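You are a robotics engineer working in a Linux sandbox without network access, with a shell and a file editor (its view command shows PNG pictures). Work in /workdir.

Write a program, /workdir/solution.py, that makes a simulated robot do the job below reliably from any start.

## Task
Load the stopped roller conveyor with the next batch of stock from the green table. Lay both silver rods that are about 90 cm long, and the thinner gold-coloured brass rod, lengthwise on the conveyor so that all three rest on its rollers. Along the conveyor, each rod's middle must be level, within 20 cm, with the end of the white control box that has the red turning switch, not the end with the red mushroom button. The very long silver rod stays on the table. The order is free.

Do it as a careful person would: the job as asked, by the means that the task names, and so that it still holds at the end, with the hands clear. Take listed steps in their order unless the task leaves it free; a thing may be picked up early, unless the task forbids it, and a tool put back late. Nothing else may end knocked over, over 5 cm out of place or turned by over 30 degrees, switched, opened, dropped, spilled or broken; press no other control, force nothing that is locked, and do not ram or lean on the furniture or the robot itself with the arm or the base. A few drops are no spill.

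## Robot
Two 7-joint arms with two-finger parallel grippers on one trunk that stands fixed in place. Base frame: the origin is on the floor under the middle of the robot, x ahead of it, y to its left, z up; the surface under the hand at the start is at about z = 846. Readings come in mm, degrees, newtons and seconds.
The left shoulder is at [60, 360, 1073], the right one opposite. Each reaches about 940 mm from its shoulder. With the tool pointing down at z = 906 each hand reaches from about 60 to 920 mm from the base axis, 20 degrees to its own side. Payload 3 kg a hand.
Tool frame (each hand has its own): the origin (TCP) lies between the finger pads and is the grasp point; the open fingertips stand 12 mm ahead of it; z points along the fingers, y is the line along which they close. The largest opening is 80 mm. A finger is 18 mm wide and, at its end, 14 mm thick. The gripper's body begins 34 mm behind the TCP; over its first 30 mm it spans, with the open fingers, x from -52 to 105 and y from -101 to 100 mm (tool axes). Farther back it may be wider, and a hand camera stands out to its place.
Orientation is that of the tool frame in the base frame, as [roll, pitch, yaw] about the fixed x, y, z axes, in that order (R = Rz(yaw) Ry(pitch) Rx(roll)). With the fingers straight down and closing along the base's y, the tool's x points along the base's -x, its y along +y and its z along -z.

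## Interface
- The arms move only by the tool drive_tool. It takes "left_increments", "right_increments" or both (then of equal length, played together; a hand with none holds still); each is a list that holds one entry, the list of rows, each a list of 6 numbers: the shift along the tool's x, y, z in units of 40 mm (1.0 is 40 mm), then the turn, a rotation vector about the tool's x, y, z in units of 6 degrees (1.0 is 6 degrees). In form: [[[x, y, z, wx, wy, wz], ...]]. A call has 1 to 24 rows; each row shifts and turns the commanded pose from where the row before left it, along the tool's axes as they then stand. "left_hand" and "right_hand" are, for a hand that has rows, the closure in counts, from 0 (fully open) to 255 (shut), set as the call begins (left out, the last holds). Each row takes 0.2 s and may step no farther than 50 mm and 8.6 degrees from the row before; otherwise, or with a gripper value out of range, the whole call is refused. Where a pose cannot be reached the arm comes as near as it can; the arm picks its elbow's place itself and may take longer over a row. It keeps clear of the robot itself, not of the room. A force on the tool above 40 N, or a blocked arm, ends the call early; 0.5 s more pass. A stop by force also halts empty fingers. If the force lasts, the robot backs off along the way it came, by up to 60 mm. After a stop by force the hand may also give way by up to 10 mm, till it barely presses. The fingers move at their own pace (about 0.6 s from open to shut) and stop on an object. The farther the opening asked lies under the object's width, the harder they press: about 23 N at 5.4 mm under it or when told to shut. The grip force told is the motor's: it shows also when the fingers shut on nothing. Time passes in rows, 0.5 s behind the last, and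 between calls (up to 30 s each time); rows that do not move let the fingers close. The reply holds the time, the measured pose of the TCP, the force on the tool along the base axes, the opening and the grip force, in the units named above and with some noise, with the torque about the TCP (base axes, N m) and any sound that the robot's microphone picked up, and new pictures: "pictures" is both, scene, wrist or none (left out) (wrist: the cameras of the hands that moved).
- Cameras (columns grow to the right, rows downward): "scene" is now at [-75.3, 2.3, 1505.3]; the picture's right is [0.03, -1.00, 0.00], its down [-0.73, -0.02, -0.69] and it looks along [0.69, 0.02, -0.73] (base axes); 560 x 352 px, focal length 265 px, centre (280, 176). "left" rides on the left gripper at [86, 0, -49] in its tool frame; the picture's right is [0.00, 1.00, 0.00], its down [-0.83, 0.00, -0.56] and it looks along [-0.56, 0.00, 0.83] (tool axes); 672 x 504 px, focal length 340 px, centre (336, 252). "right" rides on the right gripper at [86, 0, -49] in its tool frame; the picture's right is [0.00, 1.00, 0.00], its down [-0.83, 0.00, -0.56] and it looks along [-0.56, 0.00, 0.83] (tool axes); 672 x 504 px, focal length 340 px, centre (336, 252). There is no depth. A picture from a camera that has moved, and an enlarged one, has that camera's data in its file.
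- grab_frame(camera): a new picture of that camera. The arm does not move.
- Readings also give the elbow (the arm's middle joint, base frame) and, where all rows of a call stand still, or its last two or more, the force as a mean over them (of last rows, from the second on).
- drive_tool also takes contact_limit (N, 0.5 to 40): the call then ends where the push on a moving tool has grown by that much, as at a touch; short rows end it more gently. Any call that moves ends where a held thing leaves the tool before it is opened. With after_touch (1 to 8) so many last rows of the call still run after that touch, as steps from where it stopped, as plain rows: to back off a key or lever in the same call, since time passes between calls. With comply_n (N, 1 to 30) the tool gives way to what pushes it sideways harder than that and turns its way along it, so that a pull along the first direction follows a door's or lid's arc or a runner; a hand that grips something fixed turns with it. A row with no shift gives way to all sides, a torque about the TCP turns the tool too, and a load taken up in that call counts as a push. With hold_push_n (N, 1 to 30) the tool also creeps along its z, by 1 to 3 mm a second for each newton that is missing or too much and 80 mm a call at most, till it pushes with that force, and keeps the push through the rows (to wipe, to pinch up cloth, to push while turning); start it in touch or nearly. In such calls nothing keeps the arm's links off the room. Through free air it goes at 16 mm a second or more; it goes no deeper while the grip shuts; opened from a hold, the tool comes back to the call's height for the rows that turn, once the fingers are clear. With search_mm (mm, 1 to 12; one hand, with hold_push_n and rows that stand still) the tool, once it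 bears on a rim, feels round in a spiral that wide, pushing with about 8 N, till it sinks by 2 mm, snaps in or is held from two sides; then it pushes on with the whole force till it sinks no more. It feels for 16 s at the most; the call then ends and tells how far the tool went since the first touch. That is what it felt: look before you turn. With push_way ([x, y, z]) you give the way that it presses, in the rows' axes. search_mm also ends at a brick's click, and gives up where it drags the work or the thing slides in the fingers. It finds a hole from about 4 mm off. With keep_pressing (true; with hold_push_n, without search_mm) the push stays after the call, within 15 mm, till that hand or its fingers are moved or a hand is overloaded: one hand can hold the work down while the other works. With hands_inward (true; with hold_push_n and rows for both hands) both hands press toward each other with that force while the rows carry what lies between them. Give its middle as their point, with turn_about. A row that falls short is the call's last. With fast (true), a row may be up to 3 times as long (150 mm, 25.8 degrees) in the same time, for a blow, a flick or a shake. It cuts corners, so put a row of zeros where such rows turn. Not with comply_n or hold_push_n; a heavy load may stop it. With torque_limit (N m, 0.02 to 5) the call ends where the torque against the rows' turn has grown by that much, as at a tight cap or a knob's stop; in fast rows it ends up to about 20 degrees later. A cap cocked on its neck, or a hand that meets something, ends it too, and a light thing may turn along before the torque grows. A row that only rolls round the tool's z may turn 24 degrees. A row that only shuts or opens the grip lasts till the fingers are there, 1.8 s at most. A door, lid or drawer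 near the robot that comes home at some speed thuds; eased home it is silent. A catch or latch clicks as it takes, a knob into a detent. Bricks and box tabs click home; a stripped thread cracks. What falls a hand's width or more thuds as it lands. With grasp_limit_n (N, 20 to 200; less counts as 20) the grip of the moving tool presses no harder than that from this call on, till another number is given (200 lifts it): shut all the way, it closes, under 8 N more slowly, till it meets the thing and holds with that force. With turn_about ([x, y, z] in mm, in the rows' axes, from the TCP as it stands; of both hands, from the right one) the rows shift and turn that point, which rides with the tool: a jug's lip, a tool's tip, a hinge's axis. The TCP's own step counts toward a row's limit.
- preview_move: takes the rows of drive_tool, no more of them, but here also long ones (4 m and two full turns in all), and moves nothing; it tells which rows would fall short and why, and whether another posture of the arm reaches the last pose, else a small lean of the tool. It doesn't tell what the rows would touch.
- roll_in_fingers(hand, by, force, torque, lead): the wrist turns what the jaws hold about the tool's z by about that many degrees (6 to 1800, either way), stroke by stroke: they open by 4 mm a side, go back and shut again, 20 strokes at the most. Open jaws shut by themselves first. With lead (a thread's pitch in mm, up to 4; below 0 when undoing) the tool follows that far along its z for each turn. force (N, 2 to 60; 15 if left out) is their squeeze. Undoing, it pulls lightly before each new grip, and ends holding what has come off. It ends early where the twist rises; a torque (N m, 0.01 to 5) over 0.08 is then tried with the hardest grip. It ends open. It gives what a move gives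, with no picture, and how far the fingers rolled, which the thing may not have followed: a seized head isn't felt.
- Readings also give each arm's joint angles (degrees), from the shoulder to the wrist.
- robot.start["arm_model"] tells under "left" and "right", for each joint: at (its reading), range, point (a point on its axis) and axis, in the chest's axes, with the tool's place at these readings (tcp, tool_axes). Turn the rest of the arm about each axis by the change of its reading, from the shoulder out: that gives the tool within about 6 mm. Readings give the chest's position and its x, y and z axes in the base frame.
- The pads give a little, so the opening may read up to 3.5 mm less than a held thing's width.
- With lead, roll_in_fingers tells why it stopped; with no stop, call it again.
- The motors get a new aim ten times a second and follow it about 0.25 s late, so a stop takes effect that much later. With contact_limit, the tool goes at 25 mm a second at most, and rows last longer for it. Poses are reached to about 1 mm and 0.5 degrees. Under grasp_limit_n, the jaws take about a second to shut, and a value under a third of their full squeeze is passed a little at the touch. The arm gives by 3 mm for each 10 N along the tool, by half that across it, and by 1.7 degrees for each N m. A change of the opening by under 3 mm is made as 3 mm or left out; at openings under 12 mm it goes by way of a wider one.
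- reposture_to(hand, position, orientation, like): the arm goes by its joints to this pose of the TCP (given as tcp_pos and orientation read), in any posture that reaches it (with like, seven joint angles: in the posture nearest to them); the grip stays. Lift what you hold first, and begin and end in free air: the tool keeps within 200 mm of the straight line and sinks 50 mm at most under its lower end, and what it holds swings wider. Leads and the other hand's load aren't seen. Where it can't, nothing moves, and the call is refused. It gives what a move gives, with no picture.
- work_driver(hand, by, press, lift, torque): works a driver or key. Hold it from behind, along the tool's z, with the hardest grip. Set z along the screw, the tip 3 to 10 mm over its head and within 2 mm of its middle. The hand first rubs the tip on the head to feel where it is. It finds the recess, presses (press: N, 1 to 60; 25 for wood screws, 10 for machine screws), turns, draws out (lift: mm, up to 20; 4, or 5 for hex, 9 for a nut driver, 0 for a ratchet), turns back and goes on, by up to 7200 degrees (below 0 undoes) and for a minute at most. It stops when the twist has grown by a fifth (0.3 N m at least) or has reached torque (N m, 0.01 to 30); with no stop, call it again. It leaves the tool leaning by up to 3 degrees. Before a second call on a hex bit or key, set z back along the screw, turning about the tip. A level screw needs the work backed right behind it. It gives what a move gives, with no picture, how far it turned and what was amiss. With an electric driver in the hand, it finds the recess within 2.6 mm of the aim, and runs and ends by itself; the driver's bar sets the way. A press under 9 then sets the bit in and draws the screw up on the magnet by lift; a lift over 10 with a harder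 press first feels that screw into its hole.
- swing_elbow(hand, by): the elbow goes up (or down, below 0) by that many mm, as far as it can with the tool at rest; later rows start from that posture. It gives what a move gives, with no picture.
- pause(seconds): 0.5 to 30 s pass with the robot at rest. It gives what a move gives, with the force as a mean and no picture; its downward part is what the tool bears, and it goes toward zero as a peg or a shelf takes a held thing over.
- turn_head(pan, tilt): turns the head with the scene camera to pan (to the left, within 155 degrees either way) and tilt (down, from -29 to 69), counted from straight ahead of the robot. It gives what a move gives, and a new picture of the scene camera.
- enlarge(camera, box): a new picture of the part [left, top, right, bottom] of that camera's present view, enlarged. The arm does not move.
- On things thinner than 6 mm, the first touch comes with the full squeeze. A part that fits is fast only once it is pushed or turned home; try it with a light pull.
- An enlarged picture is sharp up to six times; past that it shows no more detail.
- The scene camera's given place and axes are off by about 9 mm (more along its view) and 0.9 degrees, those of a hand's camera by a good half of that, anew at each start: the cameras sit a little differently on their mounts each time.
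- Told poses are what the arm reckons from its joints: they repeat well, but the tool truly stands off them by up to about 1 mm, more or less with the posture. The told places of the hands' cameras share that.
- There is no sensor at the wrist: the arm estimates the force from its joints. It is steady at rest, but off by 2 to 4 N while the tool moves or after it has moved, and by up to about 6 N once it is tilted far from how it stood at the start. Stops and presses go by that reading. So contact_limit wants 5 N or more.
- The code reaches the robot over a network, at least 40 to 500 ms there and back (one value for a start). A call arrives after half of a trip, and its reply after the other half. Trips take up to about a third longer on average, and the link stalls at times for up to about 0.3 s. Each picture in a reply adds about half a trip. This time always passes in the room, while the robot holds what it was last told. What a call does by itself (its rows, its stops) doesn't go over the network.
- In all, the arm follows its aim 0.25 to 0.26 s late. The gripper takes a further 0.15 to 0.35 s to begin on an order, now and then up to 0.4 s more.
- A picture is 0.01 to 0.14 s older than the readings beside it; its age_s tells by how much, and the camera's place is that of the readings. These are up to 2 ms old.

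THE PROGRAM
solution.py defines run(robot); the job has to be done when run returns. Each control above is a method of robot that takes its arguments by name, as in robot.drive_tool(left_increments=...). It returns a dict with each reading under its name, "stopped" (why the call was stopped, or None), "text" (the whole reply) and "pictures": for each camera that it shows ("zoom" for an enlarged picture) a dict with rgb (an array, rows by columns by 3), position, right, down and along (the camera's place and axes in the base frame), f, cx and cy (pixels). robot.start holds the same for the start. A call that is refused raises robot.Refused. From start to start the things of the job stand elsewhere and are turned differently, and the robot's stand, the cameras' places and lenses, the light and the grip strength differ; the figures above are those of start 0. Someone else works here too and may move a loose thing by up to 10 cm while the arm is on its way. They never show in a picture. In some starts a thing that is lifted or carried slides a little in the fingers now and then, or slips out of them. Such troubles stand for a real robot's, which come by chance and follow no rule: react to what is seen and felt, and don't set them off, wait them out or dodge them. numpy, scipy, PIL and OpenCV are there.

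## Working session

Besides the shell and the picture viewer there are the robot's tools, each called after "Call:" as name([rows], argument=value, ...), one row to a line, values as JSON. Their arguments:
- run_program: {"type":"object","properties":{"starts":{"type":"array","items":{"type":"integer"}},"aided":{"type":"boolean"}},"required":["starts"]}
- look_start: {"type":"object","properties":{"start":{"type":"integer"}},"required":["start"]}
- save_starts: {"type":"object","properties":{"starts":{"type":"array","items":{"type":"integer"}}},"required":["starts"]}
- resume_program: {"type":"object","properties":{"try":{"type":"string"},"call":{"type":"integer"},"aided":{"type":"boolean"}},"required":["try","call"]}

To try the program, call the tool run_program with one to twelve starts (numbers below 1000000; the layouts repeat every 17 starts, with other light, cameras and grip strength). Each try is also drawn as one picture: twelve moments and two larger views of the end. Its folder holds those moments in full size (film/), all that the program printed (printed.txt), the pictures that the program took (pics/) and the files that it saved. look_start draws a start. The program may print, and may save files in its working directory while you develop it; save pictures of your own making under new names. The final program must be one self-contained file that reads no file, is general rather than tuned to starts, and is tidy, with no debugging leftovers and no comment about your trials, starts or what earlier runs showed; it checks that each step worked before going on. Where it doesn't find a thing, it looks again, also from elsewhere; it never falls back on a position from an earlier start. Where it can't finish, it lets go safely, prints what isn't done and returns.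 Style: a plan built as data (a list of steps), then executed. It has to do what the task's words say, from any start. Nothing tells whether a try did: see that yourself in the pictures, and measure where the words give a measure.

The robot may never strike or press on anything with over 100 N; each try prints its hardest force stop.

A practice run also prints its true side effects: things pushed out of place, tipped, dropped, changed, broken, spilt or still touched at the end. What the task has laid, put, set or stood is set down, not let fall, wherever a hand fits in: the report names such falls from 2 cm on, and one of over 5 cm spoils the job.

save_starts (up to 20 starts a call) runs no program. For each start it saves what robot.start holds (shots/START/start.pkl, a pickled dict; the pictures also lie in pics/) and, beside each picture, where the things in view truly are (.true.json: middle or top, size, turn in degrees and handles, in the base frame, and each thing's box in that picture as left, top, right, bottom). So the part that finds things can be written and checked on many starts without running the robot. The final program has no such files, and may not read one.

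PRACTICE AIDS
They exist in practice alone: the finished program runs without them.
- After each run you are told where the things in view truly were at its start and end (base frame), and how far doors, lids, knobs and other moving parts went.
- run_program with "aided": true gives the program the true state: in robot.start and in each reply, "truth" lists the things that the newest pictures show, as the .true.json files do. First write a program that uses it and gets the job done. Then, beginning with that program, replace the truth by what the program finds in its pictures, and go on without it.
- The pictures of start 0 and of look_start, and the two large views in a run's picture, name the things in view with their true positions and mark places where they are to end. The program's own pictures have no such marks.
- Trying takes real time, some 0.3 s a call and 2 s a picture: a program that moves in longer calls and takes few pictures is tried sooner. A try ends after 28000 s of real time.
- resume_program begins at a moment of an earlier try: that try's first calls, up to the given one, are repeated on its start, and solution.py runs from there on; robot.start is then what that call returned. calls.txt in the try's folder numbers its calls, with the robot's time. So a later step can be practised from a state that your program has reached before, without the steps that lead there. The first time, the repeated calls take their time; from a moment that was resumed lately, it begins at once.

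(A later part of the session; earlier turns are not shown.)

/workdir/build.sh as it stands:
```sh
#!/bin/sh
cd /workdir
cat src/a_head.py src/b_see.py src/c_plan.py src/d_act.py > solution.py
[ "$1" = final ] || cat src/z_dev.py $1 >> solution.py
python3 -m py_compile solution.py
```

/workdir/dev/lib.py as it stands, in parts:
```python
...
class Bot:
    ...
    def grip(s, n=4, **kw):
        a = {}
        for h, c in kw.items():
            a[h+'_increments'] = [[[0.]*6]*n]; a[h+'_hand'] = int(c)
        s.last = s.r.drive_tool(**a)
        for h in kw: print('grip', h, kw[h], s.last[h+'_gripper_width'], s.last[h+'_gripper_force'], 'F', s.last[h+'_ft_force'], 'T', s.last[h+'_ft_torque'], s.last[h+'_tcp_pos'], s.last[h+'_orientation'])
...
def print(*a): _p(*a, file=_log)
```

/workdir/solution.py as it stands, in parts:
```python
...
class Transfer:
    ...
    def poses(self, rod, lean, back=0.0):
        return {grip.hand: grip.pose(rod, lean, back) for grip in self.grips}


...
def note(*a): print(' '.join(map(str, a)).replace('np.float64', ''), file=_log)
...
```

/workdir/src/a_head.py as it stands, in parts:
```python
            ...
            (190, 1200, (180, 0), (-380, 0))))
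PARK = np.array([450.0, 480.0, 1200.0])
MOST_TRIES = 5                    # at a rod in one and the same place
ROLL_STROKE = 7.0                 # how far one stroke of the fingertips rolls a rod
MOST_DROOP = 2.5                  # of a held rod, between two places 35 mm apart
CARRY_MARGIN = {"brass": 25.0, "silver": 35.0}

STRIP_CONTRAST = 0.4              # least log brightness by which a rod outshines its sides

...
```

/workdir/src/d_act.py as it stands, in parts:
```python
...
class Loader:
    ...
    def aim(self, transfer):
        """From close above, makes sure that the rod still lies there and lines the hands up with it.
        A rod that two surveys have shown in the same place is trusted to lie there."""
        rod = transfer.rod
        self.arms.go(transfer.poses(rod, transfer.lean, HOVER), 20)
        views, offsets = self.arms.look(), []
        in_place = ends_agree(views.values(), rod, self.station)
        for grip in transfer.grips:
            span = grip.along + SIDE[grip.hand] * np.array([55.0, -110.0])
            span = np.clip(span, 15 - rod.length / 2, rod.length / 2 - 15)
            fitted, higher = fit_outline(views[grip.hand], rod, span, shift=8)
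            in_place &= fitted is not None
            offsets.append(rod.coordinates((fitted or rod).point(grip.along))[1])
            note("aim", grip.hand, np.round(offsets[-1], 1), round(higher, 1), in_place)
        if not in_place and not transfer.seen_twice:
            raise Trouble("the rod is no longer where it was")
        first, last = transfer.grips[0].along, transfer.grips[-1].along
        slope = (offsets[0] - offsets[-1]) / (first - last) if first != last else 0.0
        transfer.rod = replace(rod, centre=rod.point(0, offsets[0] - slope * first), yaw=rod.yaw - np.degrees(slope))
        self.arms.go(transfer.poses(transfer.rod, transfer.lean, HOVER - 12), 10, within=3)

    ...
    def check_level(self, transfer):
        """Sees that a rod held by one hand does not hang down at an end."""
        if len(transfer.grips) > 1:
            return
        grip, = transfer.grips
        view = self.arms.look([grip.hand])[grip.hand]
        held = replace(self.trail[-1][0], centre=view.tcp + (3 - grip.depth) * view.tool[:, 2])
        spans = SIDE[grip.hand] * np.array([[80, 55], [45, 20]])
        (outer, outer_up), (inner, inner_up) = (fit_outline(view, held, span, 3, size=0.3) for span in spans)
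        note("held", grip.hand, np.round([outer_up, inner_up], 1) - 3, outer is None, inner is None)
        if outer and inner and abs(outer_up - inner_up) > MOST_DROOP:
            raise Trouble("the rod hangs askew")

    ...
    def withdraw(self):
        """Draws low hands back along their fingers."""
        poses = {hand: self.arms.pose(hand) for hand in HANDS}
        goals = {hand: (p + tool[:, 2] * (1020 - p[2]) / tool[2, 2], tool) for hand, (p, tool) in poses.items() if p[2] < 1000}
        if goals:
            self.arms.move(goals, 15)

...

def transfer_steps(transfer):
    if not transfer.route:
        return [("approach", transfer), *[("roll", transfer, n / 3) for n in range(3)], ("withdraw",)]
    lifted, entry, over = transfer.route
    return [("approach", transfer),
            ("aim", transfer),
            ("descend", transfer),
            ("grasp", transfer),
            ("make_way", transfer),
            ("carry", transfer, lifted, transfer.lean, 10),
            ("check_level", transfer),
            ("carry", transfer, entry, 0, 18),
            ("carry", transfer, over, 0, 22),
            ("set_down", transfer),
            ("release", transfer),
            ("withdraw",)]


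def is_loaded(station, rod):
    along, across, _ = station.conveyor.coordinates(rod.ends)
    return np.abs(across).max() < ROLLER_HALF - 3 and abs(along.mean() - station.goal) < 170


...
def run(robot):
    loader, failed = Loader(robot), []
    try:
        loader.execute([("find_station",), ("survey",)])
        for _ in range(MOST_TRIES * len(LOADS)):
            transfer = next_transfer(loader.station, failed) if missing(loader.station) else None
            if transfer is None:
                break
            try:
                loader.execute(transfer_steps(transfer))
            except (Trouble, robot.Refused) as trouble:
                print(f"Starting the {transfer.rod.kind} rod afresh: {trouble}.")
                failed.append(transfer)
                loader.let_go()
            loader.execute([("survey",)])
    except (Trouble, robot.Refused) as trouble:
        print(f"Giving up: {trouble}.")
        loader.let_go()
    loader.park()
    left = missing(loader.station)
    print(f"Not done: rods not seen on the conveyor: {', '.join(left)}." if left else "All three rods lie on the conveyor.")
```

```bash
cd /workdir && cat src/c_plan.py
```

```text
# ---------------------------------------------------------------- planning

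def tool_axes(hand, yaw, lean=0.0, nod=0.0):
    """Fingers down and closing across a line of this yaw, the camera on the outer side.
    Lean tips the fingers toward the table, nod tips them toward the left."""
    turn = Rotation.from_euler("xyz", [nod, -lean, yaw], degrees=True)
    spin = Rotation.from_euler("z", -90 * SIDE[hand], degrees=True)
    return (turn * spin).as_matrix() @ np.diag([-1.0, 1.0, -1.0])


def reachable(hand, position, tool):
    """Whether the wrist lies within the shell that the arm spans from its shoulder."""
    wrist = position - 207 * tool[:, 2] - SHOULDER * [1, SIDE[hand], 1]
    axial = wrist @ tool[:, 2]
    return 190 < np.hypot(np.linalg.norm(wrist - axial * tool[:, 2]) - 88, axial) < 712


def gripper_points(opening):
    """Points on the gripper's outside and underside, in tool axes."""
    zs = np.arange(12.0, -34, -2)
    thickness = np.interp(-zs, [-z for z, _ in FINGER], [t for _, t in FINGER])
    outline = [(5.0, zs[0]), (10.0, zs[0]), *zip(thickness, zs)]
    fingers = [(x, side * (opening / 2 + t), z) for x in (-9, 9) for side in (-1, 1) for t, z in outline]
    slabs = [(x, y, z) for xs, half, z in BODY for x in xs for y in np.linspace(-half, half, half // 5)]
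    return np.array(fingers + slabs)


def clearance(points, station, moved):
    """The least distance from the points to the rails, the box and all rods but the moved one."""
    height = points[..., 2]
    across = np.abs(station.conveyor.coordinates(points)[1])
    past_knobs = (points - station.switch) @ station.conveyor.across - 35
    slope = np.arctan2(RAIL_CREST - RAIL_FOOT, RAIL_Z - WORK_Z)
    rail = (RAIL_FOOT - across) * np.cos(slope) + (height - WORK_Z) * np.sin(slope)
    box = station.box_distance(points)
    mushroom = np.linalg.norm((points - station.mushroom)[..., :2], axis=-1) - 35
    distances = [np.maximum.reduce([rail, across - RAIL_OUTER, height - RAIL_Z]),
                 np.maximum(box, height - BOX_Z),
                 np.maximum.reduce([box + 8, past_knobs, height - KNOB_Z]),
                 np.maximum(mushroom, height - MUSHROOM_Z)]
    for rod in station.rods:
        if rod is not moved:
            along, aside, up = rod.coordinates(points)
            distances.append(np.maximum(np.hypot(aside, up) - rod.radius, np.abs(along) - rod.length / 2))
    return min(d.min() for d in distances)


@dataclass(frozen=True)
class Grip:
    """Where a hand takes a rod: along it from its middle, and how far past its axis."""
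    hand: str
    along: float
    depth: float

    def pose(self, rod, lean, back=0.0):
        tool = tool_axes(self.hand, rod.yaw, lean)
        return rod.point(self.along) + (self.depth - back) * tool[:, 2], tool


@dataclass
class Transfer:
    """One rod's way: where it lies, how it is taken, and where it goes. With no route it is rolled."""
    rod: Rod
    target: Rod
    grips: tuple
    opening: float
    lean: float = 0.0
    route: tuple = ()
    seen_twice: bool = False

    def poses(self, rod, lean, back=0.0):
        return {grip.hand: grip.pose(rod, lean, back) for grip in self.grips}


def raised(rod, by):
    return replace(rod, centre=rod.centre + by * UP)


def between(a, b, share):
    return replace(a, centre=a.centre + share * (b.centre - a.centre), yaw=a.yaw + share * (b.yaw - a.yaw))


def plan_route(station, rod, target):
    """Three places of the carried rod: lifted, over the conveyor, over its lane; as low as is safe."""
    level = station.conveyor.coordinates(rod.centre)[0]
    lane = station.conveyor.coordinates(target.centre)[1]
    entry = replace(target, centre=station.conveyor.point(level, max(lane, 0), rod.radius))
    shares, along = np.linspace(0, 1, 30), np.linspace(-rod.length / 2, rod.length / 2, 40)
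    swept = np.array([between(a, b, share).grid(along, rod.radius * np.array([-1, 0, 1]), -rod.radius)
                      for a, b in ((rod, entry), (entry, target)) for share in shares])
    for lift in range(45, 160, 5):
        if clearance(swept + (lift - CARRY_MARGIN[rod.kind]) * UP, station, rod) > 2:
            break
    return tuple(raised(place, lift) for place in (rod, entry, target))


def room(station, rod, shape, grip, place, lean):
    """The clearance of a gripper of this shape with the rod at that place; none where it cannot get."""
    position, tool = grip.pose(place, lean)
    points = position + shape @ tool.T
    fits = reachable(grip.hand, position, tool) and reachable(grip.hand, *grip.pose(place, lean, APPROACH))
    return clearance(points, station, rod) if fits and points[:, 2].min() > WORK_Z + 1.4 else -np.inf


def plan_transfer(station, rod, lane, failed):
    """The best way to take the rod and lay it in the lane, unlike the ways that failed; or None."""
    opening = 2 * (rod.radius + FINGER_PLAY)
    shape, needed = gripper_points(opening), min(-3 + 1.5 * len(failed), 1)

    def merit(grip, free, spans):
        tried = sum(g.hand == grip.hand and abs(g.along - grip.along) < 30 for t in failed for g in t.grips)
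        return 3 * min(free[grip], 3) + 0.6 * grip.depth - abs(grip.along - spans[grip.hand][2]) / 60 - 3 * tried

    targets = {shift: replace(rod, centre=station.conveyor.point(station.goal + shift, lane, rod.radius),
                              yaw=station.conveyor.yaw) for shift in (0, -30, -60, -90, 30, 60)}
    ways = []
    for rank, spans in enumerate(HOLDS[rod.kind]):
        grips = [Grip(hand, along, depth) for hand, (low, high, _) in spans.items()
                 for along in np.arange(low, high + 1, 15.0) for depth in (4, 2, 0, -1, -2.5, -4)]
        picking = {lean: {g: room(station, rod, shape, g, rod, lean) for g in grips} for lean in range(0, 16, 3)}
        placing = {shift: {g: room(station, rod, shape, g, targets[shift], 0) for g in grips} for shift in targets}
        for shift, lean in itertools.product(placing, picking):
            free = {g: min(picking[lean][g], placing[shift][g] + 1) for g in grips}
            chosen = tuple(max((g for g in grips if g.hand == hand), key=lambda g: merit(g, free, spans))
                           for hand in spans)
            if min(free[g] for g in chosen) >= needed:
                score = np.mean([merit(g, free, spans) for g in chosen]) - 0.2 * lean - abs(shift) / 100 - 8 * rank
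                ways.append((score, Transfer(rod, targets[shift], chosen, opening, lean, seen_twice=bool(failed))))
    if not ways:
        return None
    best = max(ways, key=lambda way: way[0])[1]
    return replace(best, route=plan_route(station, rod, best.target))


def plan_roll(station, rod):
    """A way to roll a rod that lies too close to something toward its freer side; or None."""
    along, shape = np.linspace(-rod.length / 2, rod.length / 2, 40), gripper_points(0)
    space, side = max((clearance(rod.point(along, s * (rod.radius + 25)), station, rod), s) for s in (-1, 1))
    start, end = (replace(rod, centre=rod.point(0, side * (4 + n * ROLL_STROKE))) for n in (0, 3))
    for along, hand in itertools.product(sorted(range(-300, 301, 30), key=abs), HANDS):
        grip = Grip(hand, along, -rod.radius - FINGER[0][0])
        if space > 0 and SIDE[hand] * rod.point(along)[1] > -50 and room(station, rod, shape, grip, start, 0) > 0.5:
            return Transfer(start, end, (grip,), 0.0)
    return None
```

```bash
cd /workdir && cat src/b_see.py
```

```text
# ---------------------------------------------------------------- seeing

@dataclass(frozen=True)
class Mount:
    """How a hand camera truly sits: shifted sideways and along its view, turned about the TCP."""
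    sideways: float = 0.0
    depth: float = 0.0
    turn: tuple = (0.0, 0.0, 0.0)


class View:
    """A hand camera's picture, with the fingers masked and colour layers made."""

    def __init__(self, picture, tcp, tool, opening):
        self.rgb = picture["rgb"]
        self.eye = np.array(picture["position"], float)
        self.axes = np.array([picture[k] for k in ("right", "down", "along")], float)
        self.f, self.middle = picture["f"], np.array([picture["cx"], picture["cy"]])
        self.tcp, self.tool = tcp, tool
        logs = np.log(cv2.GaussianBlur(self.rgb.astype(np.float32), (0, 0), 0.8) + 8)
        red, green, blue = cv2.split(logs)
        self.light = (red + green) / 2
        self.green = green - 0.65 * red - 0.35 * blue
        self.yellow = np.minimum(red, green) - blue
        self.red = red - green
        self.opening = opening
        self.mask_fingers()

    def mask_fingers(self):
        self.free = np.ones(self.light.shape, np.float32)
        self.free[int(0.9 * len(self.free)):] = 0
        for side in (-1, 1):
            outline = [(x, side * (self.opening / 2 + y), z + 6) for x in (-14, 16)
                       for z, thick in FINGER for y in (-4, thick + 5)]
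            pixels = self.project(self.tcp + np.array(outline) @ self.tool.T)[0]
            cv2.fillConvexPoly(self.free, cv2.convexHull(pixels.astype(np.int32)), 0)

    def remounted(self, mount):
        view = copy.copy(self)
        turn = Rotation.from_rotvec(self.tool @ mount.turn)
        eye = self.eye + mount.sideways * self.tool[:, 1] + mount.depth * self.axes[2]
        view.eye, view.axes = self.tcp + turn.apply(eye - self.tcp), turn.apply(self.axes)
        view.mask_fingers()
        return view

    def project(self, points):
        d = (points - self.eye) @ self.axes.T
        depth = d[..., 2]
        return self.middle + self.f * d[..., :2] / np.maximum(depth, 1)[..., None], depth

    def sample(self, grid, *layers):
        """Which points of the grid are in view, and the layers' values there."""
        pixels, depth = self.project(grid)
        pixels = np.clip(pixels - 0.5, -9, 9999).astype(np.float32)
        seen = (cv2.remap(self.free, pixels, None, cv2.INTER_LINEAR) > 0.99) & (depth > 1)
        return [seen] + [cv2.remap(layer, pixels, None, cv2.INTER_LINEAR) for layer in layers]

    def nearness(self, grid):
        return (300 / np.linalg.norm(grid - self.eye, axis=-1)) ** 4


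def camera_offset(views):
    """How far a camera sits off its told place along the tool's y, by the fingers' symmetry."""
    step = 0.2
    ys, zs = np.meshgrid(np.arange(-75, 75.1, step), np.arange(-16, 20, step))
    face = np.stack([np.full_like(ys, 9), ys, zs], axis=-1)
    edges = []
    for view in views:
        light = view.sample(view.tcp + face @ view.tool.T, view.light)[1]
        edges.append(np.hypot(*np.gradient(light, step)))
    lasting = cv2.GaussianBlur(np.minimum(np.min(edges, axis=0), 0.5), (0, 0), 2)
    lasting -= cv2.GaussianBlur(lasting, (0, 0), 12)
    lasting[np.abs(ys) < 12] = 0
    half, rows, columns = ys.shape[1] // 2, int(2.5 / step), int(36 / step)
    finger = np.pad(lasting[:, :half], ((rows, rows), (columns, columns)))
    match = cv2.matchTemplate(finger, lasting[:, ::-1][:, :half].copy(), cv2.TM_CCORR)
    return (columns - np.argmax(match.max(axis=0))) * step / 2


def line_through(a, b):
    """The line through two points, with its centre where it crosses y = 0."""
    slope = (a[0] - b[0]) / (a[1] - b[1])
    return Line(np.array([a[0] - slope * a[1], 0.0, a[2]]), -np.degrees(np.arctan(slope)))


def find_beam(view):
    """The point beside the hand on the outer edge of the conveyor's orange beam."""
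    ys, xs = np.arange(-100.0, 100, 4), np.arange(-400.0, 300, 0.5)
    grid = Line(np.array([view.tcp[0], view.tcp[1], BEAM_Z]), 0.0).grid(ys, xs)
    seen, red, yellow = view.sample(grid, view.red, view.yellow)
    orange = seen & (red > 0.4) & (yellow > 0.25)
    first = np.argmax(orange, axis=1)
    rows = np.flatnonzero((orange.sum(axis=1) > 10) & (first > 10) & seen[np.arange(len(ys)), first - 10])
    if len(rows) < 15:
        return None
    edge = np.polyfit(ys[rows], xs[first[rows]], 1)
    if np.std(np.polyval(edge, ys[rows]) - xs[first[rows]]) > 3:
        return None
    return np.array([view.tcp[0] + edge[1], view.tcp[1], BEAM_Z])


def find_crests(view, conveyor):
    """The bright crests of both rails, stretch by stretch, as (along, near across, far across)."""
    level, _, height = conveyor.coordinates(view.eye)
    ahead = np.sign(view.axes[2] @ conveyor.along)
    outward = np.arange(RAIL_CREST - 28, RAIL_CREST + 28, 0.25)
    for start in (-0.05, 0.15, 0.35, 0.55, 0.75):
        along = level + ahead * height * np.linspace(start, start + 0.2, 30)
        sides = [view.sample(conveyor.grid(along, s * outward, RAIL_Z - WORK_Z), view.rgb) for s in (-1, 1)]
        rows = sides[0][0].all(axis=1) & sides[1][0].all(axis=1)
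        if rows.sum() < 10:
            continue
        crests = []
        for _, rgb in sides:
            rise = np.gradient(cv2.GaussianBlur(rgb[rows, :, 2].mean(axis=0)[None], (0, 0), 3)[0])
            first = np.argmax(rise > 0.6 * rise.max())
            crests.append(outward[first + np.argmax(rise[first:first + 12])])
        yield along[rows].mean(), -crests[0], crests[1]


def camera_depth(views, conveyor):
    """How far a camera sits off its told place along its view, by how far apart the crests look."""
    depths = np.array([(view.eye[2] - RAIL_Z) * (1 - 2 * RAIL_CREST / (far - near)) / -view.axes[2, 2]
                       for view in views for _, near, far in find_crests(view, conveyor)])
    groups = [depths[np.abs(depths - depth) < 2.5] for depth in sorted(depths, key=abs) if abs(depth) < 25]
    agreeing = max(groups, key=len, default=())
    return np.median(agreeing) if len(agreeing) >= 3 else None


def calibrate(looks, sideways, rough):
    """The conveyor's centre line and each camera's true mount, from views along the rails; or None.

    The fingers pin a camera down at the TCP. What is left is a small turn about the TCP,
    which shows as a sideways error that grows with the distance from it."""
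    equations, values, mounts = [], [], {}
    for index, hand in enumerate(HANDS):
        depth = camera_depth([view.remounted(Mount(sideways[hand])) for view in looks[hand]], rough)
        if depth is None:
            return None
        mounts[hand] = Mount(sideways[hand], depth)
        for view in looks[hand]:
            for along, near, far in find_crests(view.remounted(mounts[hand]), rough):
                middle = (near + far) / 2 if abs(far - near - 2 * RAIL_CREST) < 2 else near + RAIL_CREST
                lever = rough.point(along, middle, RAIL_Z - WORK_Z) - view.tcp
                turns = np.zeros((2, 2))
                turns[index] = -np.cross(view.tool.T[[0, 2]], lever) @ rough.across
                equations.append([1, along, *turns.ravel()])
                values.append(middle)
    prior = np.c_[np.zeros((4, 2)), 60 * np.eye(4)]
    equations, values = np.r_[equations, prior], np.r_[values, np.zeros(4)]
    weight = np.ones(len(values))
    for _ in range(6):
        solution = np.linalg.lstsq(equations * weight[:, None], values * weight, rcond=None)[0]
        weight = 1 / np.hypot(1, equations @ solution - values)
    if np.median(weight) < 0.6 or np.abs(solution[2:]).max() > 0.035:
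        return None
    for hand, (about_x, about_z) in zip(HANDS, solution[2:].reshape(2, 2)):
        mounts[hand] = replace(mounts[hand], turn=(about_x, 0.0, about_z))
    ends = np.array([300, -300])
    return line_through(*rough.point(ends, solution[0] + solution[1] * ends)), mounts


def find_plates(view, conveyor):
    """The yellow plates with a red knob on them, as (place, squareness, nearness)."""
    along, across = np.arange(-900.0, 1000), np.arange(100.0, 420)
    grid = conveyor.grid(along, across, BOX_Z - WORK_Z)
    seen, red, yellow = view.sample(grid, view.red, view.yellow)
    knob = seen & (red > 0.55)
    plate = seen & (yellow > 0.5) & (red < 0.35)
    both = cv2.morphologyEx((knob | plate).astype(np.uint8), cv2.MORPH_CLOSE, np.ones((5, 5), np.uint8))
    count, labels, stats, _ = cv2.connectedComponentsWithStats(both)
    for label in range(1, count):
        left, top, width, height, _ = stats[label]
        if not (40 < width < 100 and 40 < height < 130 and left > 4 and top > 4):
            continue
        blob = labels == label
        if not seen[top - 4:top + height + 4, left - 4:left + width + 4].all():
            continue
        if (blob & knob).sum() < 400 or (blob & plate).sum() < 400:
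            continue
        hull = cv2.convexHull(cv2.findNonZero((blob & plate).astype(np.uint8)))
        (column, row), (a, b), _ = cv2.minAreaRect(hull)
        place = grid[int(row), int(column)]
        yield place, cv2.contourArea(hull) / (a * b), view.nearness(place)


def find_controls(views, conveyor):
    """The turning switch, on its square plate, and the mushroom button, on its round one."""
    plates = sorted((p for view in views for p in find_plates(view, conveyor)), key=lambda p: -p[2])
    distinct = []
    for plate in plates:
        if all(np.linalg.norm(plate[0] - other[0]) > 100 for other in distinct):
            distinct.append(plate)
    if len(distinct) != 2:
        return None
    mushroom, switch = sorted(distinct, key=lambda p: p[1])
    return switch[0], mushroom[0]


def rod_layer(view, kind):
    """A layer in which a rod of this kind stands out bright."""
    if kind == "brass":
        return view.yellow + 0.3 * view.light
    return view.light - 4 * view.green


def fit_outline(view, rod, span, shift, turn=1.5, size=0.12):
    """The rod as its two outlines show it within a span along it, or None; and how much
    higher than thought their distance makes it lie. The search covers a sideways shift,
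    a turn and a share by which the rod may look wider or narrower."""
    step = 0.25
    along = np.linspace(*span, 60)
    middle = along.mean()
    _, eye, height = rod.coordinates(view.eye)
    bearing, half = np.arctan2(-eye, height), np.arcsin(rod.radius / np.hypot(eye, height))
    low, high = eye + height * np.tan([bearing - half, bearing + half])
    slack = shift + size * (high - low) / 2
    across = np.arange(low - slack - 3, high + slack + 3, step)
    starts = np.arange(int(3 / step), int((3 + 2 * slack) / step))
    widths = np.arange(int((1 - size) * (high - low) / step), int((1 + size) * (high - low) / step))
    stops = np.minimum(starts[:, None] + widths, len(across) - 1)
    layer, fits = rod_layer(view, rod.kind), []
    for slope in np.radians(np.arange(-turn, turn + 0.01, 0.15)):
        seen, values = view.sample(rod.point(along[:, None], across + slope * (along - middle)[:, None]), layer)
        rise = np.gradient(cv2.GaussianBlur(values, (0, 0), 2, sigmaY=0.1), step, axis=1)
        rise = (np.tanh(rise / 0.3) * seen).sum(axis=0) / np.maximum(seen.sum(axis=0), 15)
        score = np.sqrt(np.maximum(rise[starts, None], 0) * np.maximum(-rise[stops], 0))
        i, j = np.unravel_index(np.argmax(score), score.shape)
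        fits.append((score[i, j], slope, across[starts[i]], across[stops[i, j]]))
    strength, slope, *edges = max(fits)
    if strength < 0.25:
        return None, 0.0
    bearings = np.arctan2(np.array(edges) - eye, height)
    offset = eye + height * np.tan(bearings.mean())
    below_eye = rod.radius / np.sin(np.ptp(bearings) / 2) * np.cos(bearings.mean())
    fitted = replace(rod, centre=rod.point(0, offset - slope * middle), yaw=rod.yaw - np.degrees(slope))
    return fitted, height - below_eye


def strip_contrast(view, kind, grid, step):
    """Where the grid is in view, and how much a rod-wide strip along it outshines its sides."""
    seen, layer = view.sample(grid, rod_layer(view, kind))
    core, reach = int(0.7 * RADIUS[kind] / step), int((RADIUS[kind] + 5) / step)
    side = cv2.erode(cv2.blur(layer, (1, 3)), np.ones((1, 2 * int(5 / step) + 1), np.uint8))
    contrast = cv2.blur(layer, (2 * core + 1, 1)) - np.maximum(np.roll(side, reach, 1), np.roll(side, -reach, 1))
    seen = cv2.erode(seen.astype(np.uint8), np.ones((3, 2 * reach + 1), np.uint8)) > 0
    return seen, np.clip(contrast, 0, 1.2)


def strip_map(views, kind, grid, step):
    """The strip contrast of all views, merged in favour of the nearest; and what is in view."""
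    total, weights = np.zeros(grid.shape[:2]), np.zeros(grid.shape[:2])
    for view in views:
        seen, contrast = strip_contrast(view, kind, grid, step)
        weight = seen * view.nearness(grid)
        total += weight * contrast
        weights += weight
    return (total / np.maximum(weights, 1e-9)).astype(np.float32), weights > 0


def best_run(gain):
    """The column and the first and last row of the run with the greatest sum, and that sum."""
    total = np.cumsum(gain, axis=0)
    rise = total - np.minimum.accumulate(total, axis=0)
    last, column = np.unravel_index(np.argmax(rise), rise.shape)
    return rise[last, column], column, np.argmin(total[:last + 1, column]) + 1, last


def find_rods(views, station):
    """All rods on the table and on the conveyor. What is not 80 or 90 cm long counts as long."""
    conveyor, rods = station.conveyor, []
    along, across = np.arange(-1200.0, 1100, 5), np.arange(-140.0, 660, 2)
    columns, rows = np.meshgrid(np.arange(len(across), dtype=np.float32), np.arange(len(along), dtype=np.float32))
    for kind in ("brass", "silver"):
        grid = conveyor.grid(along, across, RADIUS[kind])
        gain = strip_map(views, kind, grid, 2)[0] - STRIP_CONTRAST
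        gain[:, np.abs(across - RAIL_CREST) < 14] = -0.1
        gain[:, across < -RAIL_FOOT] = -STRIP_CONTRAST
        gain[station.box_distance(grid) < 6] = -STRIP_CONTRAST
        while True:
            for rod in rods:
                s, t, _ = rod.coordinates(grid)
                gain[(np.abs(s) < rod.length / 2 + 20) & (np.abs(t) < rod.radius + 12)] = -STRIP_CONTRAST
            runs = []
            for slope in np.tan(np.radians(np.arange(-30, 30.1, 0.5))):
                slanted = columns + np.float32(slope / 2) * along[:, None].astype(np.float32)
                runs.append((*best_run(cv2.remap(gain, slanted, rows, cv2.INTER_LINEAR, borderValue=-1)), slope))
            score, column, first, last, slope = max(runs)
            if score < 35:
                break
            ends = along[[first, last]]
            ends = conveyor.point(ends, across[column] + slope * ends, RADIUS[kind])
            rod = Rod(ends.mean(axis=0), line_through(*ends).yaw, kind, np.linalg.norm(ends[1] - ends[0]))
            rods.append(refine_rod(views, rod))
    return tuple(rod if abs(rod.length - LENGTH[rod.kind]) < 60 else replace(rod, kind="long") for rod in rods)


def refine_rod(views, rod):
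    """The rod with its axis fitted to its outlines in the views that see it from near."""
    points, weights = [], []
    for view in views:
        level, _, height = rod.coordinates(view.eye)
        ahead = np.sign(view.axes[2] @ rod.along)
        span = np.clip(level + ahead * height * np.array([0.0, 0.9]), 20 - rod.length / 2, rod.length / 2 - 20)
        if np.ptp(span) > 120 and abs(rod.coordinates(view.eye)[1]) < height:
            fitted, _ = fit_outline(view, rod, span, shift=6)
            if fitted is not None:
                points += list(fitted.point(span))
                weights += [np.sqrt(view.nearness(fitted.point(span.mean())))] * 2
    if not points:
        return rod
    along, across, _ = rod.coordinates(points)
    slope, offset = np.polyfit(along, across, 1, w=weights)
    return replace(rod, centre=rod.point(0, offset), yaw=rod.yaw - np.degrees(slope))


def ends_agree(views, rod, station):
    """Whether the views that look down on an end of the rod show it where it was."""
    along = np.arange(-75.0, 76, 5)
    for view, sign in itertools.product(views, (-1, 1)):
        grid = rod.grid(sign * (rod.length / 2 + along), np.arange(-50.0, 51, 2))
        seen, contrast = (layer[:, 25] for layer in strip_contrast(view, rod.kind, grid, 2))
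        rays, height = view.eye - grid[:, 25], view.eye[2] - rod.centre[2]
        seen &= np.linalg.norm(rays, axis=1) < 1.5 * height
        for share in (0, (KNOB_Z - rod.centre[2]) / height):
            seen &= station.box_distance(grid[:, 25] + share * rays) > 10
        inside, outside = contrast[seen & (along < -25)], contrast[seen & (along > 25)]
        if len(inside) > 2 and np.median(inside) < 0.5 * STRIP_CONTRAST:
            return False
        if len(outside) > 2 and np.median(outside) > STRIP_CONTRAST:
            return False
    return True
```

```bash
cd /workdir && cat src/z_dev.py dev/fault.py dev/mkfault.py dev/sum.py; ls runs | tail -30; python3 dev/sum.py runs/016*
```

```text
# ---- dev hooks
import pickle, time
np.set_printoptions(precision=1, suppress=True, linewidth=220)
_log = open('log.txt', 'w', buffering=1)
def note(*a): print(' '.join(map(str, a)).replace('np.float64', ''), file=_log)
_meta = []
def _wrap():
    follow, look, execute, survey, find_station, let_go = Arms.follow, Arms.look, Loader.execute, Loader.survey, Loader.find_station, Loader.let_go
    def f(self, paths, **o):
        s = follow(self, paths, **o); r = self.reading
        if s or min(p[-1][0][2] for p in paths.values()) < 1015:
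            note('    t%.0f' % r['t'], *[f"{h[0]} {self.pose(h)[0]} e{self.pose(h)[0]-p[-1][0]} F{np.array(r[h+'_ft_force'])} w{r[h+'_gripper_width']}" for h, p in paths.items()], s or '')
        return s
    def l(self, hands=HANDS):
        v = look(self, hands)
        for h in hands:
            _meta.append((h, {k: x for k, x in self.reading['pictures'][h].items() if k != 'rgb'}, *self.pose(h), self.opening(h), self.mounts[h], _meta_step[0]))
        pickle.dump([m[:5] + (tuple(m[5].__dict__.values()), m[6]) for m in _meta], open('meta.pkl', 'wb'))
        return v
    def e(self, plan):
        if plan[0][0] == 'approach':
            t = plan[0][1]; note('TRANSFER', t.rod.kind, t.rod.centre, round(t.rod.yaw, 2), t.grips, 'lean', t.lean, '->', t.target.centre, 'lift', t.route and t.route[0].centre[2], [(round(room(self.station, min(self.station.rods, key=lambda r: np.linalg.norm(r.centre-t.rod.centre)), gripper_points(t.opening), g, p, l), 1)) for g in t.grips for p, l in ((t.rod, t.lean), (t.target, 0))])
        for s in plan:
            _meta_step[0] = s[0]; note('  ' + s[0])
            try: execute(self, [s])
            except Exception as x:
                note('TROUBLE', repr(x)); raise
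            if s[0] == 'find_station': note('CONV', self.conveyor, self.arms.mounts)
            if s[0] == 'survey': note('SURVEY', len(_meta), 'goal %.0f' % self.station.goal, *[f'{r.kind} {r.centre[:2]} {r.yaw:.2f} {r.length:.0f};' for r in self.station.rods])
    Arms.follow, Arms.look, Loader.execute = f, l, e
_meta_step = ['']
_wrap()

_B={0: [641.0, -298.0], 1: [632.0, -304.0], 2: [639.0, -564.0], 3: [612.0, -537.0], 4: [619.0, -379.0], 5: [619.0, -367.0], 6: [596.0, -345.0], 7: [543.0, -318.0], 8: [647.0, -560.0], 9: [653.0, -389.0], 10: [570.0, -426.0], 11: [532.0, -385.0], 12: [592.0, -228.0], 13: [671.0, -365.0], 14: [585.0, -343.0], 15: [661.0, -496.0], 16: [616.0, -271.0]}
_F={7:('drop',0,2,0.4,'r'),11:('drop',0,2,0.15,'r'),2:('drop',1,1,0.5,'l'),3:('drop',2,1,0.6,'r'),4:('drop',1,3,0.5,'lr'),12:('drop',2,3,0.5,'l')}
_S=dict(n=-1,fault=None,carry=0)
def _inject():
    global next_transfer
    nt, carry, survey = next_transfer, Loader.carry, Loader.survey
    def n(station, failed):
        if _S['n']<0:
            b=[r for r in station.rods if r.kind=='brass'][0]
            _S['fault']=_F.get(min(_B,key=lambda k:np.hypot(*(b.centre[:2]-_B[k])))); note('FAULT',_S['fault'])
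        _S['n']+=1; _S['carry']=0; f=_S['fault']; t=nt(station,failed)
        if f and t and f[0]=='stale' and f[1]==_S['n']:
            rod=replace(t.rod,centre=t.rod.point(f[2],f[3]))
            st=replace(station,rods=tuple(rod if r is t.rod else r for r in station.rods))
            t=plan_transfer(st,rod,station.conveyor.coordinates(t.target.centre)[1],[]); t.seen_twice=f[4]
        return t
    def c(self,transfer,place,lean,step):
        f=_S['fault']; _S['carry']+=1
        if f and f[0]=='drop' and f[1]==_S['n'] and f[2]==_S['carry']:
            start=self.trail[-1][0] if self.trail else transfer.rod
            carry(self,transfer,between(start,place,f[3]),lean,step)
            hands=[g.hand for g in transfer.grips if g.hand[0] in f[4]]
            self.arms.set_opening(hands,transfer.opening+4); self.arms.set_opening(hands,0); note('DROPPED')
            try: carry(self,transfer,place,lean,step)
            finally: self.trail.pop(-1)
        else: carry(self,transfer,place,lean,step)
    def s(self):
        survey(self)
        note('TRUE',*[f"{t['name'][:7]} {t['centre']} y{t['yaw']} t{t['tilt']};" for t in self.arms.reading.get('truth',[]) if 'rod' in t['name']])
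    next_transfer, Loader.carry, Loader.survey = n, c, s
_inject()
"""usage: mkfault.py '{layout: fault}' -> dev/fault.py ; fault = ('stale', n, along, across, trust) | ('drop', n, carry#, share, hands)"""
import sys,json,glob
B={}
for n in range(17):
    for f in glob.glob(f'shots/{n}/**/*.true.json',recursive=True):
        for t in json.load(open(f))['things']:
            if 'brass' in t['name']: B[n]=t['centre'][:2]
open('dev/fault.py','w').write(f'''
_B={B!r}
_F={sys.argv[1]}
_S=dict(n=-1,fault=None,carry=0)
def _inject():
    global next_transfer
    nt, carry, survey = next_transfer, Loader.carry, Loader.survey
    def n(station, failed):
        if _S['n']<0:
            b=[r for r in station.rods if r.kind=='brass'][0]
            _S['fault']=_F.get(min(_B,key=lambda k:np.hypot(*(b.centre[:2]-_B[k])))); note('FAULT',_S['fault'])
        _S['n']+=1; _S['carry']=0; f=_S['fault']; t=nt(station,failed)
        if f and t and f[0]=='stale' and f[1]==_S['n']:
            rod=replace(t.rod,centre=t.rod.point(f[2],f[3]))
            st=replace(station,rods=tuple(rod if r is t.rod else r for r in station.rods))
            t=plan_transfer(st,rod,station.conveyor.coordinates(t.target.centre)[1],[]); t.seen_twice=f[4]
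        return t
    def c(self,transfer,place,lean,step):
        f=_S['fault']; _S['carry']+=1
        if f and f[0]=='drop' and f[1]==_S['n'] and f[2]==_S['carry']:
            start=self.trail[-1][0] if self.trail else transfer.rod
            carry(self,transfer,between(start,place,f[3]),lean,step)
            hands=[g.hand for g in transfer.grips if g.hand[0] in f[4]]
            self.arms.set_opening(hands,transfer.opening+4); self.arms.set_opening(hands,0); note('DROPPED')
            try: carry(self,transfer,place,lean,step)
            finally: self.trail.pop(-1)
        else: carry(self,transfer,place,lean,step)
    def s(self):
        survey(self)
        note('TRUE',*[f"{{t['name'][:7]}} {{t['centre']}} y{{t['yaw']}} t{{t['tilt']}};" for t in self.arms.reading.get('truth',[]) if 'rod' in t['name']])
    next_transfer, Loader.carry, Loader.survey = n, c, s
_inject()
''')
print(len(B))
import sys,re
for run in sys.argv[1:]:
    L=open(run+'/log.txt').read().split('\n'); out=[]; step=''
    for l in L:
        if l.startswith('TRANSFER'): out.append('\n   '+l.split()[1][0]+' '+re.sub(r"Grip\(hand=|along=|depth=|[()']",'',l[l.index('(Grip'):l.index('->')]).replace('eft','').replace('ight','')+re.sub(r'[()]','',l[l.rindex('['):]))
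        elif l.startswith('aim'): out.append('aim '+' '.join(l.split()[2:4])+('' if 'True' in l else ' MOVED'))
        elif l.startswith('held'): out.append(l[l.index('['):].replace(' False False',''))
        elif l.startswith('TROUBLE'): out.append('!! '+l[8:120])
        elif l.startswith('SURVEY'): out.append('S%s'%l.split()[1])
        elif l.startswith('    t'):
            if 'stopped' in l: out.append(step+' stop '+','.join(re.findall(r'e\[[^\]]*?(-?\d+\.\d*) *\]',l)))
        elif l.startswith('  '): step=l.strip()
    print(run,' '.join(out))
013_start121
013_start122
013_start123
013_start124
014_start125
014_start126
014_start127
014_start128
014_start129
014_start130
014_start131
014_start132
014_start133
014_start134
014_start135
014_start136
015_start17
015_start18
015_start19
015_start20
015_start21
015_start23
015_start24
015_start26
016_start19
016_start20
016_start21
016_start24
016_start28
016_start29
runs/016_start19 S18 
   b r, 0.0, -1, lean 0 [21.5, 2.9] aim 0.1 -3.9 [-0.9 -1.4] set_down stop 0.2 S29 
   s l, -50.0, 4, r, -375.0, 4 lean 0 [4.0, 3.7, 10.5, 3.7] aim -0.8 -0.3 aim -0.5 0.2 !! Trouble('the rod is not between the fingers') S39 
   s l, -80.0, 4, r, -375.0, 4 lean 0 [4.0, 3.7, 10.3, 3.7] aim -0.8 -0.3 aim -0.7 -0.3 S49 
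   s l, 250.0, 2, r, -375.0, 4 lean 0 [12.4, 1.8, 10.4, 4.0] aim -0.3 -0.2 aim -0.2 -0.4 S59
runs/016_start20 S18 
   b r, 0.0, -1, lean 0 [21.5, 2.9] aim 0.4 -1.0 [-0.8 -0.8] S29 
   s l, -50.0, 4, r, -375.0, 4 lean 0 [4.0, 3.7, 10.4, 3.7] aim -0.2 -0.1 aim -0.1 0.7 S39 
   s l, 250.0, 2, r, -375.0, 4 lean 0 [12.4, 2.3, 10.4, 10.1] aim 0.4 0.0 aim -0.3 0.7 !! Trouble('the rod is not between the fingers') S49 
   s l, 220.0, 2, r, -375.0, 4 lean 0 [12.3, 2.3, 9.7, 10.0] aim 0.4 0.0 aim -0.4 1.2 S59
runs/016_start21 S18 
   b r, 0.0, -1, lean 0 [10.3, 2.9] aim 0.1 -3.1 [-3. -3.] S29 
   s l, -50.0, 4, r, -375.0, 4 lean 0 [4.0, 3.7, 10.4, 3.7] aim -0.3 0.7 aim -0.8 0.2 !! Trouble('the rod is not between the fingers') S39 
   s l, 385.0, 4, r, -375.0, 2 lean 0 [10.4, 2.0, 12.4, 1.1] aim -0.5 0.7 aim -0.8 0.3 set_down stop 1.1,2.6 set_down stop 0.5 S49
runs/016_start24 S18 
   b r, 0.0, -1, lean 0 [14.1, 2.9] aim 0.0 -1.8 [ 0.2 -0.7] !! Trouble('the rod is not between the fingers') S39 
   s l, -50.0, 4, r, -375.0, 4 lean 0 [4.0, 3.7, 10.4, 3.7] aim -0.1 -0.7 aim -0.2 -0.2 S59 
   s l, 250.0, 2, r, -375.0, 2 lean 0 [12.4, 2.4, 12.4, 2.4] aim -0.4 -1.3 aim -0.1 0.4 set_down stop 1.1,0.8 set_down stop 1.4 S79 
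   b r, 120, -24.5, lean 0.0 [9.9, 15.5] roll stop 5.9 roll stop 6. roll stop 5.9 S97 
   b r, 90, -24.5, lean 0.0 [21.6, 0.9] roll stop 6. roll stop 5.9 roll stop 6. S115 
   b l, 0.0, -4, lean 0 [8.2, 0.9] aim 1.4 -5.3 descend stop 26.5 [-3.7 -3.7] set_down stop 2.5 S126
runs/016_start28 S18 
   b r, 0.0, -1, lean 0 [5.5, 2.9] aim 0.4 -1.8 [ 0.3 -0.5] !! Trouble('the rod is not between the fingers') S29 
   b r, 0.0, -1, lean 0 [7.7, 2.9] aim -0.1 -1.8 [-1.3 -1.7] set_down stop 2.3 S40 
   s l, -50.0, 4, r, -375.0, 4 lean 0 [4.0, 3.7, 10.4, 3.7] aim -1.4 -0.1 aim -0.8 0.1 S50 
   s l, 250.0, 4, r, -390.0, 4 lean 0 [10.4, 1.2, 10.3, 4.0] aim -0.3 -0.1 aim -1.1 0.0 S60
runs/016_start29 S18 
   b r, 0.0, -1, lean 0 [12.5, 2.9] aim 0.0 -3.9 [-2.2 -1.7] S29 
   s l, -50.0, 4, r, -375.0, 4 lean 0 [4.0, 3.7, 10.4, 3.7] aim -0.3 0.6 aim -0.1 0.3 S39 
   s l, 250.0, 0, r, -375.0, 4 lean 0 [14.4, 1.8, 10.4, 10.1] aim -0.6 0.3 aim -0.0 0.4 !! Trouble('the rod is not between the fingers') S49
```

```bash
cd /workdir && python3 - <<'EOF'
import re
p='src/d_act.py'; s=open(p).read()
def rep(a,b):
    global s
    assert s.count(a)==1,a
    s=s.replace(a,b)
rep('''            note("aim", grip.hand, np.round(offsets[-1], 1), round(higher, 1), in_place)\n''','')
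rep('fitted, higher = fit_outline','fitted, _ = fit_outline')
rep('''        note("held", grip.hand, np.round([outer_up, inner_up], 1) - 3, outer is None, inner is None)\n''','')
rep('''        goals = {hand: (p + tool[:, 2] * (1020 - p[2]) / tool[2, 2], tool) for hand, (p, tool) in poses.items() if p[2] < 1000}
''','''        goals = {hand: (p + tool[:, 2] * (CLEAR_Z - p[2]) / tool[2, 2], tool)
                 for hand, (p, tool) in poses.items() if p[2] < CLEAR_Z - 20}
''')
rep('''    print(f"Not done: rods not seen on the conveyor: {', '.join(left)}." if left else "All three rods lie on the conveyor.")
''','''    if left:
        print(f"Not done: these rods were not seen in place on the conveyor: {', '.join(left)}.")
    else:
        print("All three rods lie on the conveyor, level with the switch end of the control box.")
''')
rep('''def transfer_steps(transfer):
''','''def transfer_steps(transfer):
    """The plan for one rod: a list of steps, each the name of a Loader method and its arguments."""
''')
rep('''def is_loaded(station, rod):
''','''def is_loaded(station, rod):
    """Whether the rod lies between the rails with its middle level with the switch end of the box."""
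''')
open(p,'w').write(s)
p='src/a_head.py'; s=open(p).read()
rep('''PARK = np.array([450.0, 480.0, 1200.0])
''','''PARK = np.array([450.0, 480.0, 1200.0])
CLEAR_Z = 1020.0                  # a TCP this high has its fingers clear of everything
''')
rep('''CARRY_MARGIN = {"brass": 25.0, "silver": 35.0}

STRIP''','''CARRY_MARGIN = {"brass": 25.0, "silver": 35.0}  # kept free under a carried rod
STRIP''')
open(p,'w').write(s)
EOF
./build.sh final; awk 'length>120{print FILENAME": "FNR": "length}' solution.py; grep -n "note(\|pickle\|open(\|truth" solution.py
python3 - <<'EOF'
import ast,re
src=open('/workdir/solution.py').read(); t=ast.parse(src)
names=set()
for n in ast.walk(t):
    if isinstance(n,(ast.FunctionDef,ast.ClassDef)): names.add(n.name)
    if isinstance(n,ast.Name) and isinstance(n.ctx,ast.Store): names.add(n.id)
    if isinstance(n,ast.alias): names.add(n.asname or n.name)
    if isinstance(n,ast.Attribute) and isinstance(n.ctx,ast.Store): names.add(n.attr)
print([n for n in names if len(re.findall(r'\b'+re.escape(n)+r'\b',src))<2])
EOF
wc -l solution.py; cp solution.py dev/solution_final1.py
```

```text
[]
958 solution.py
```

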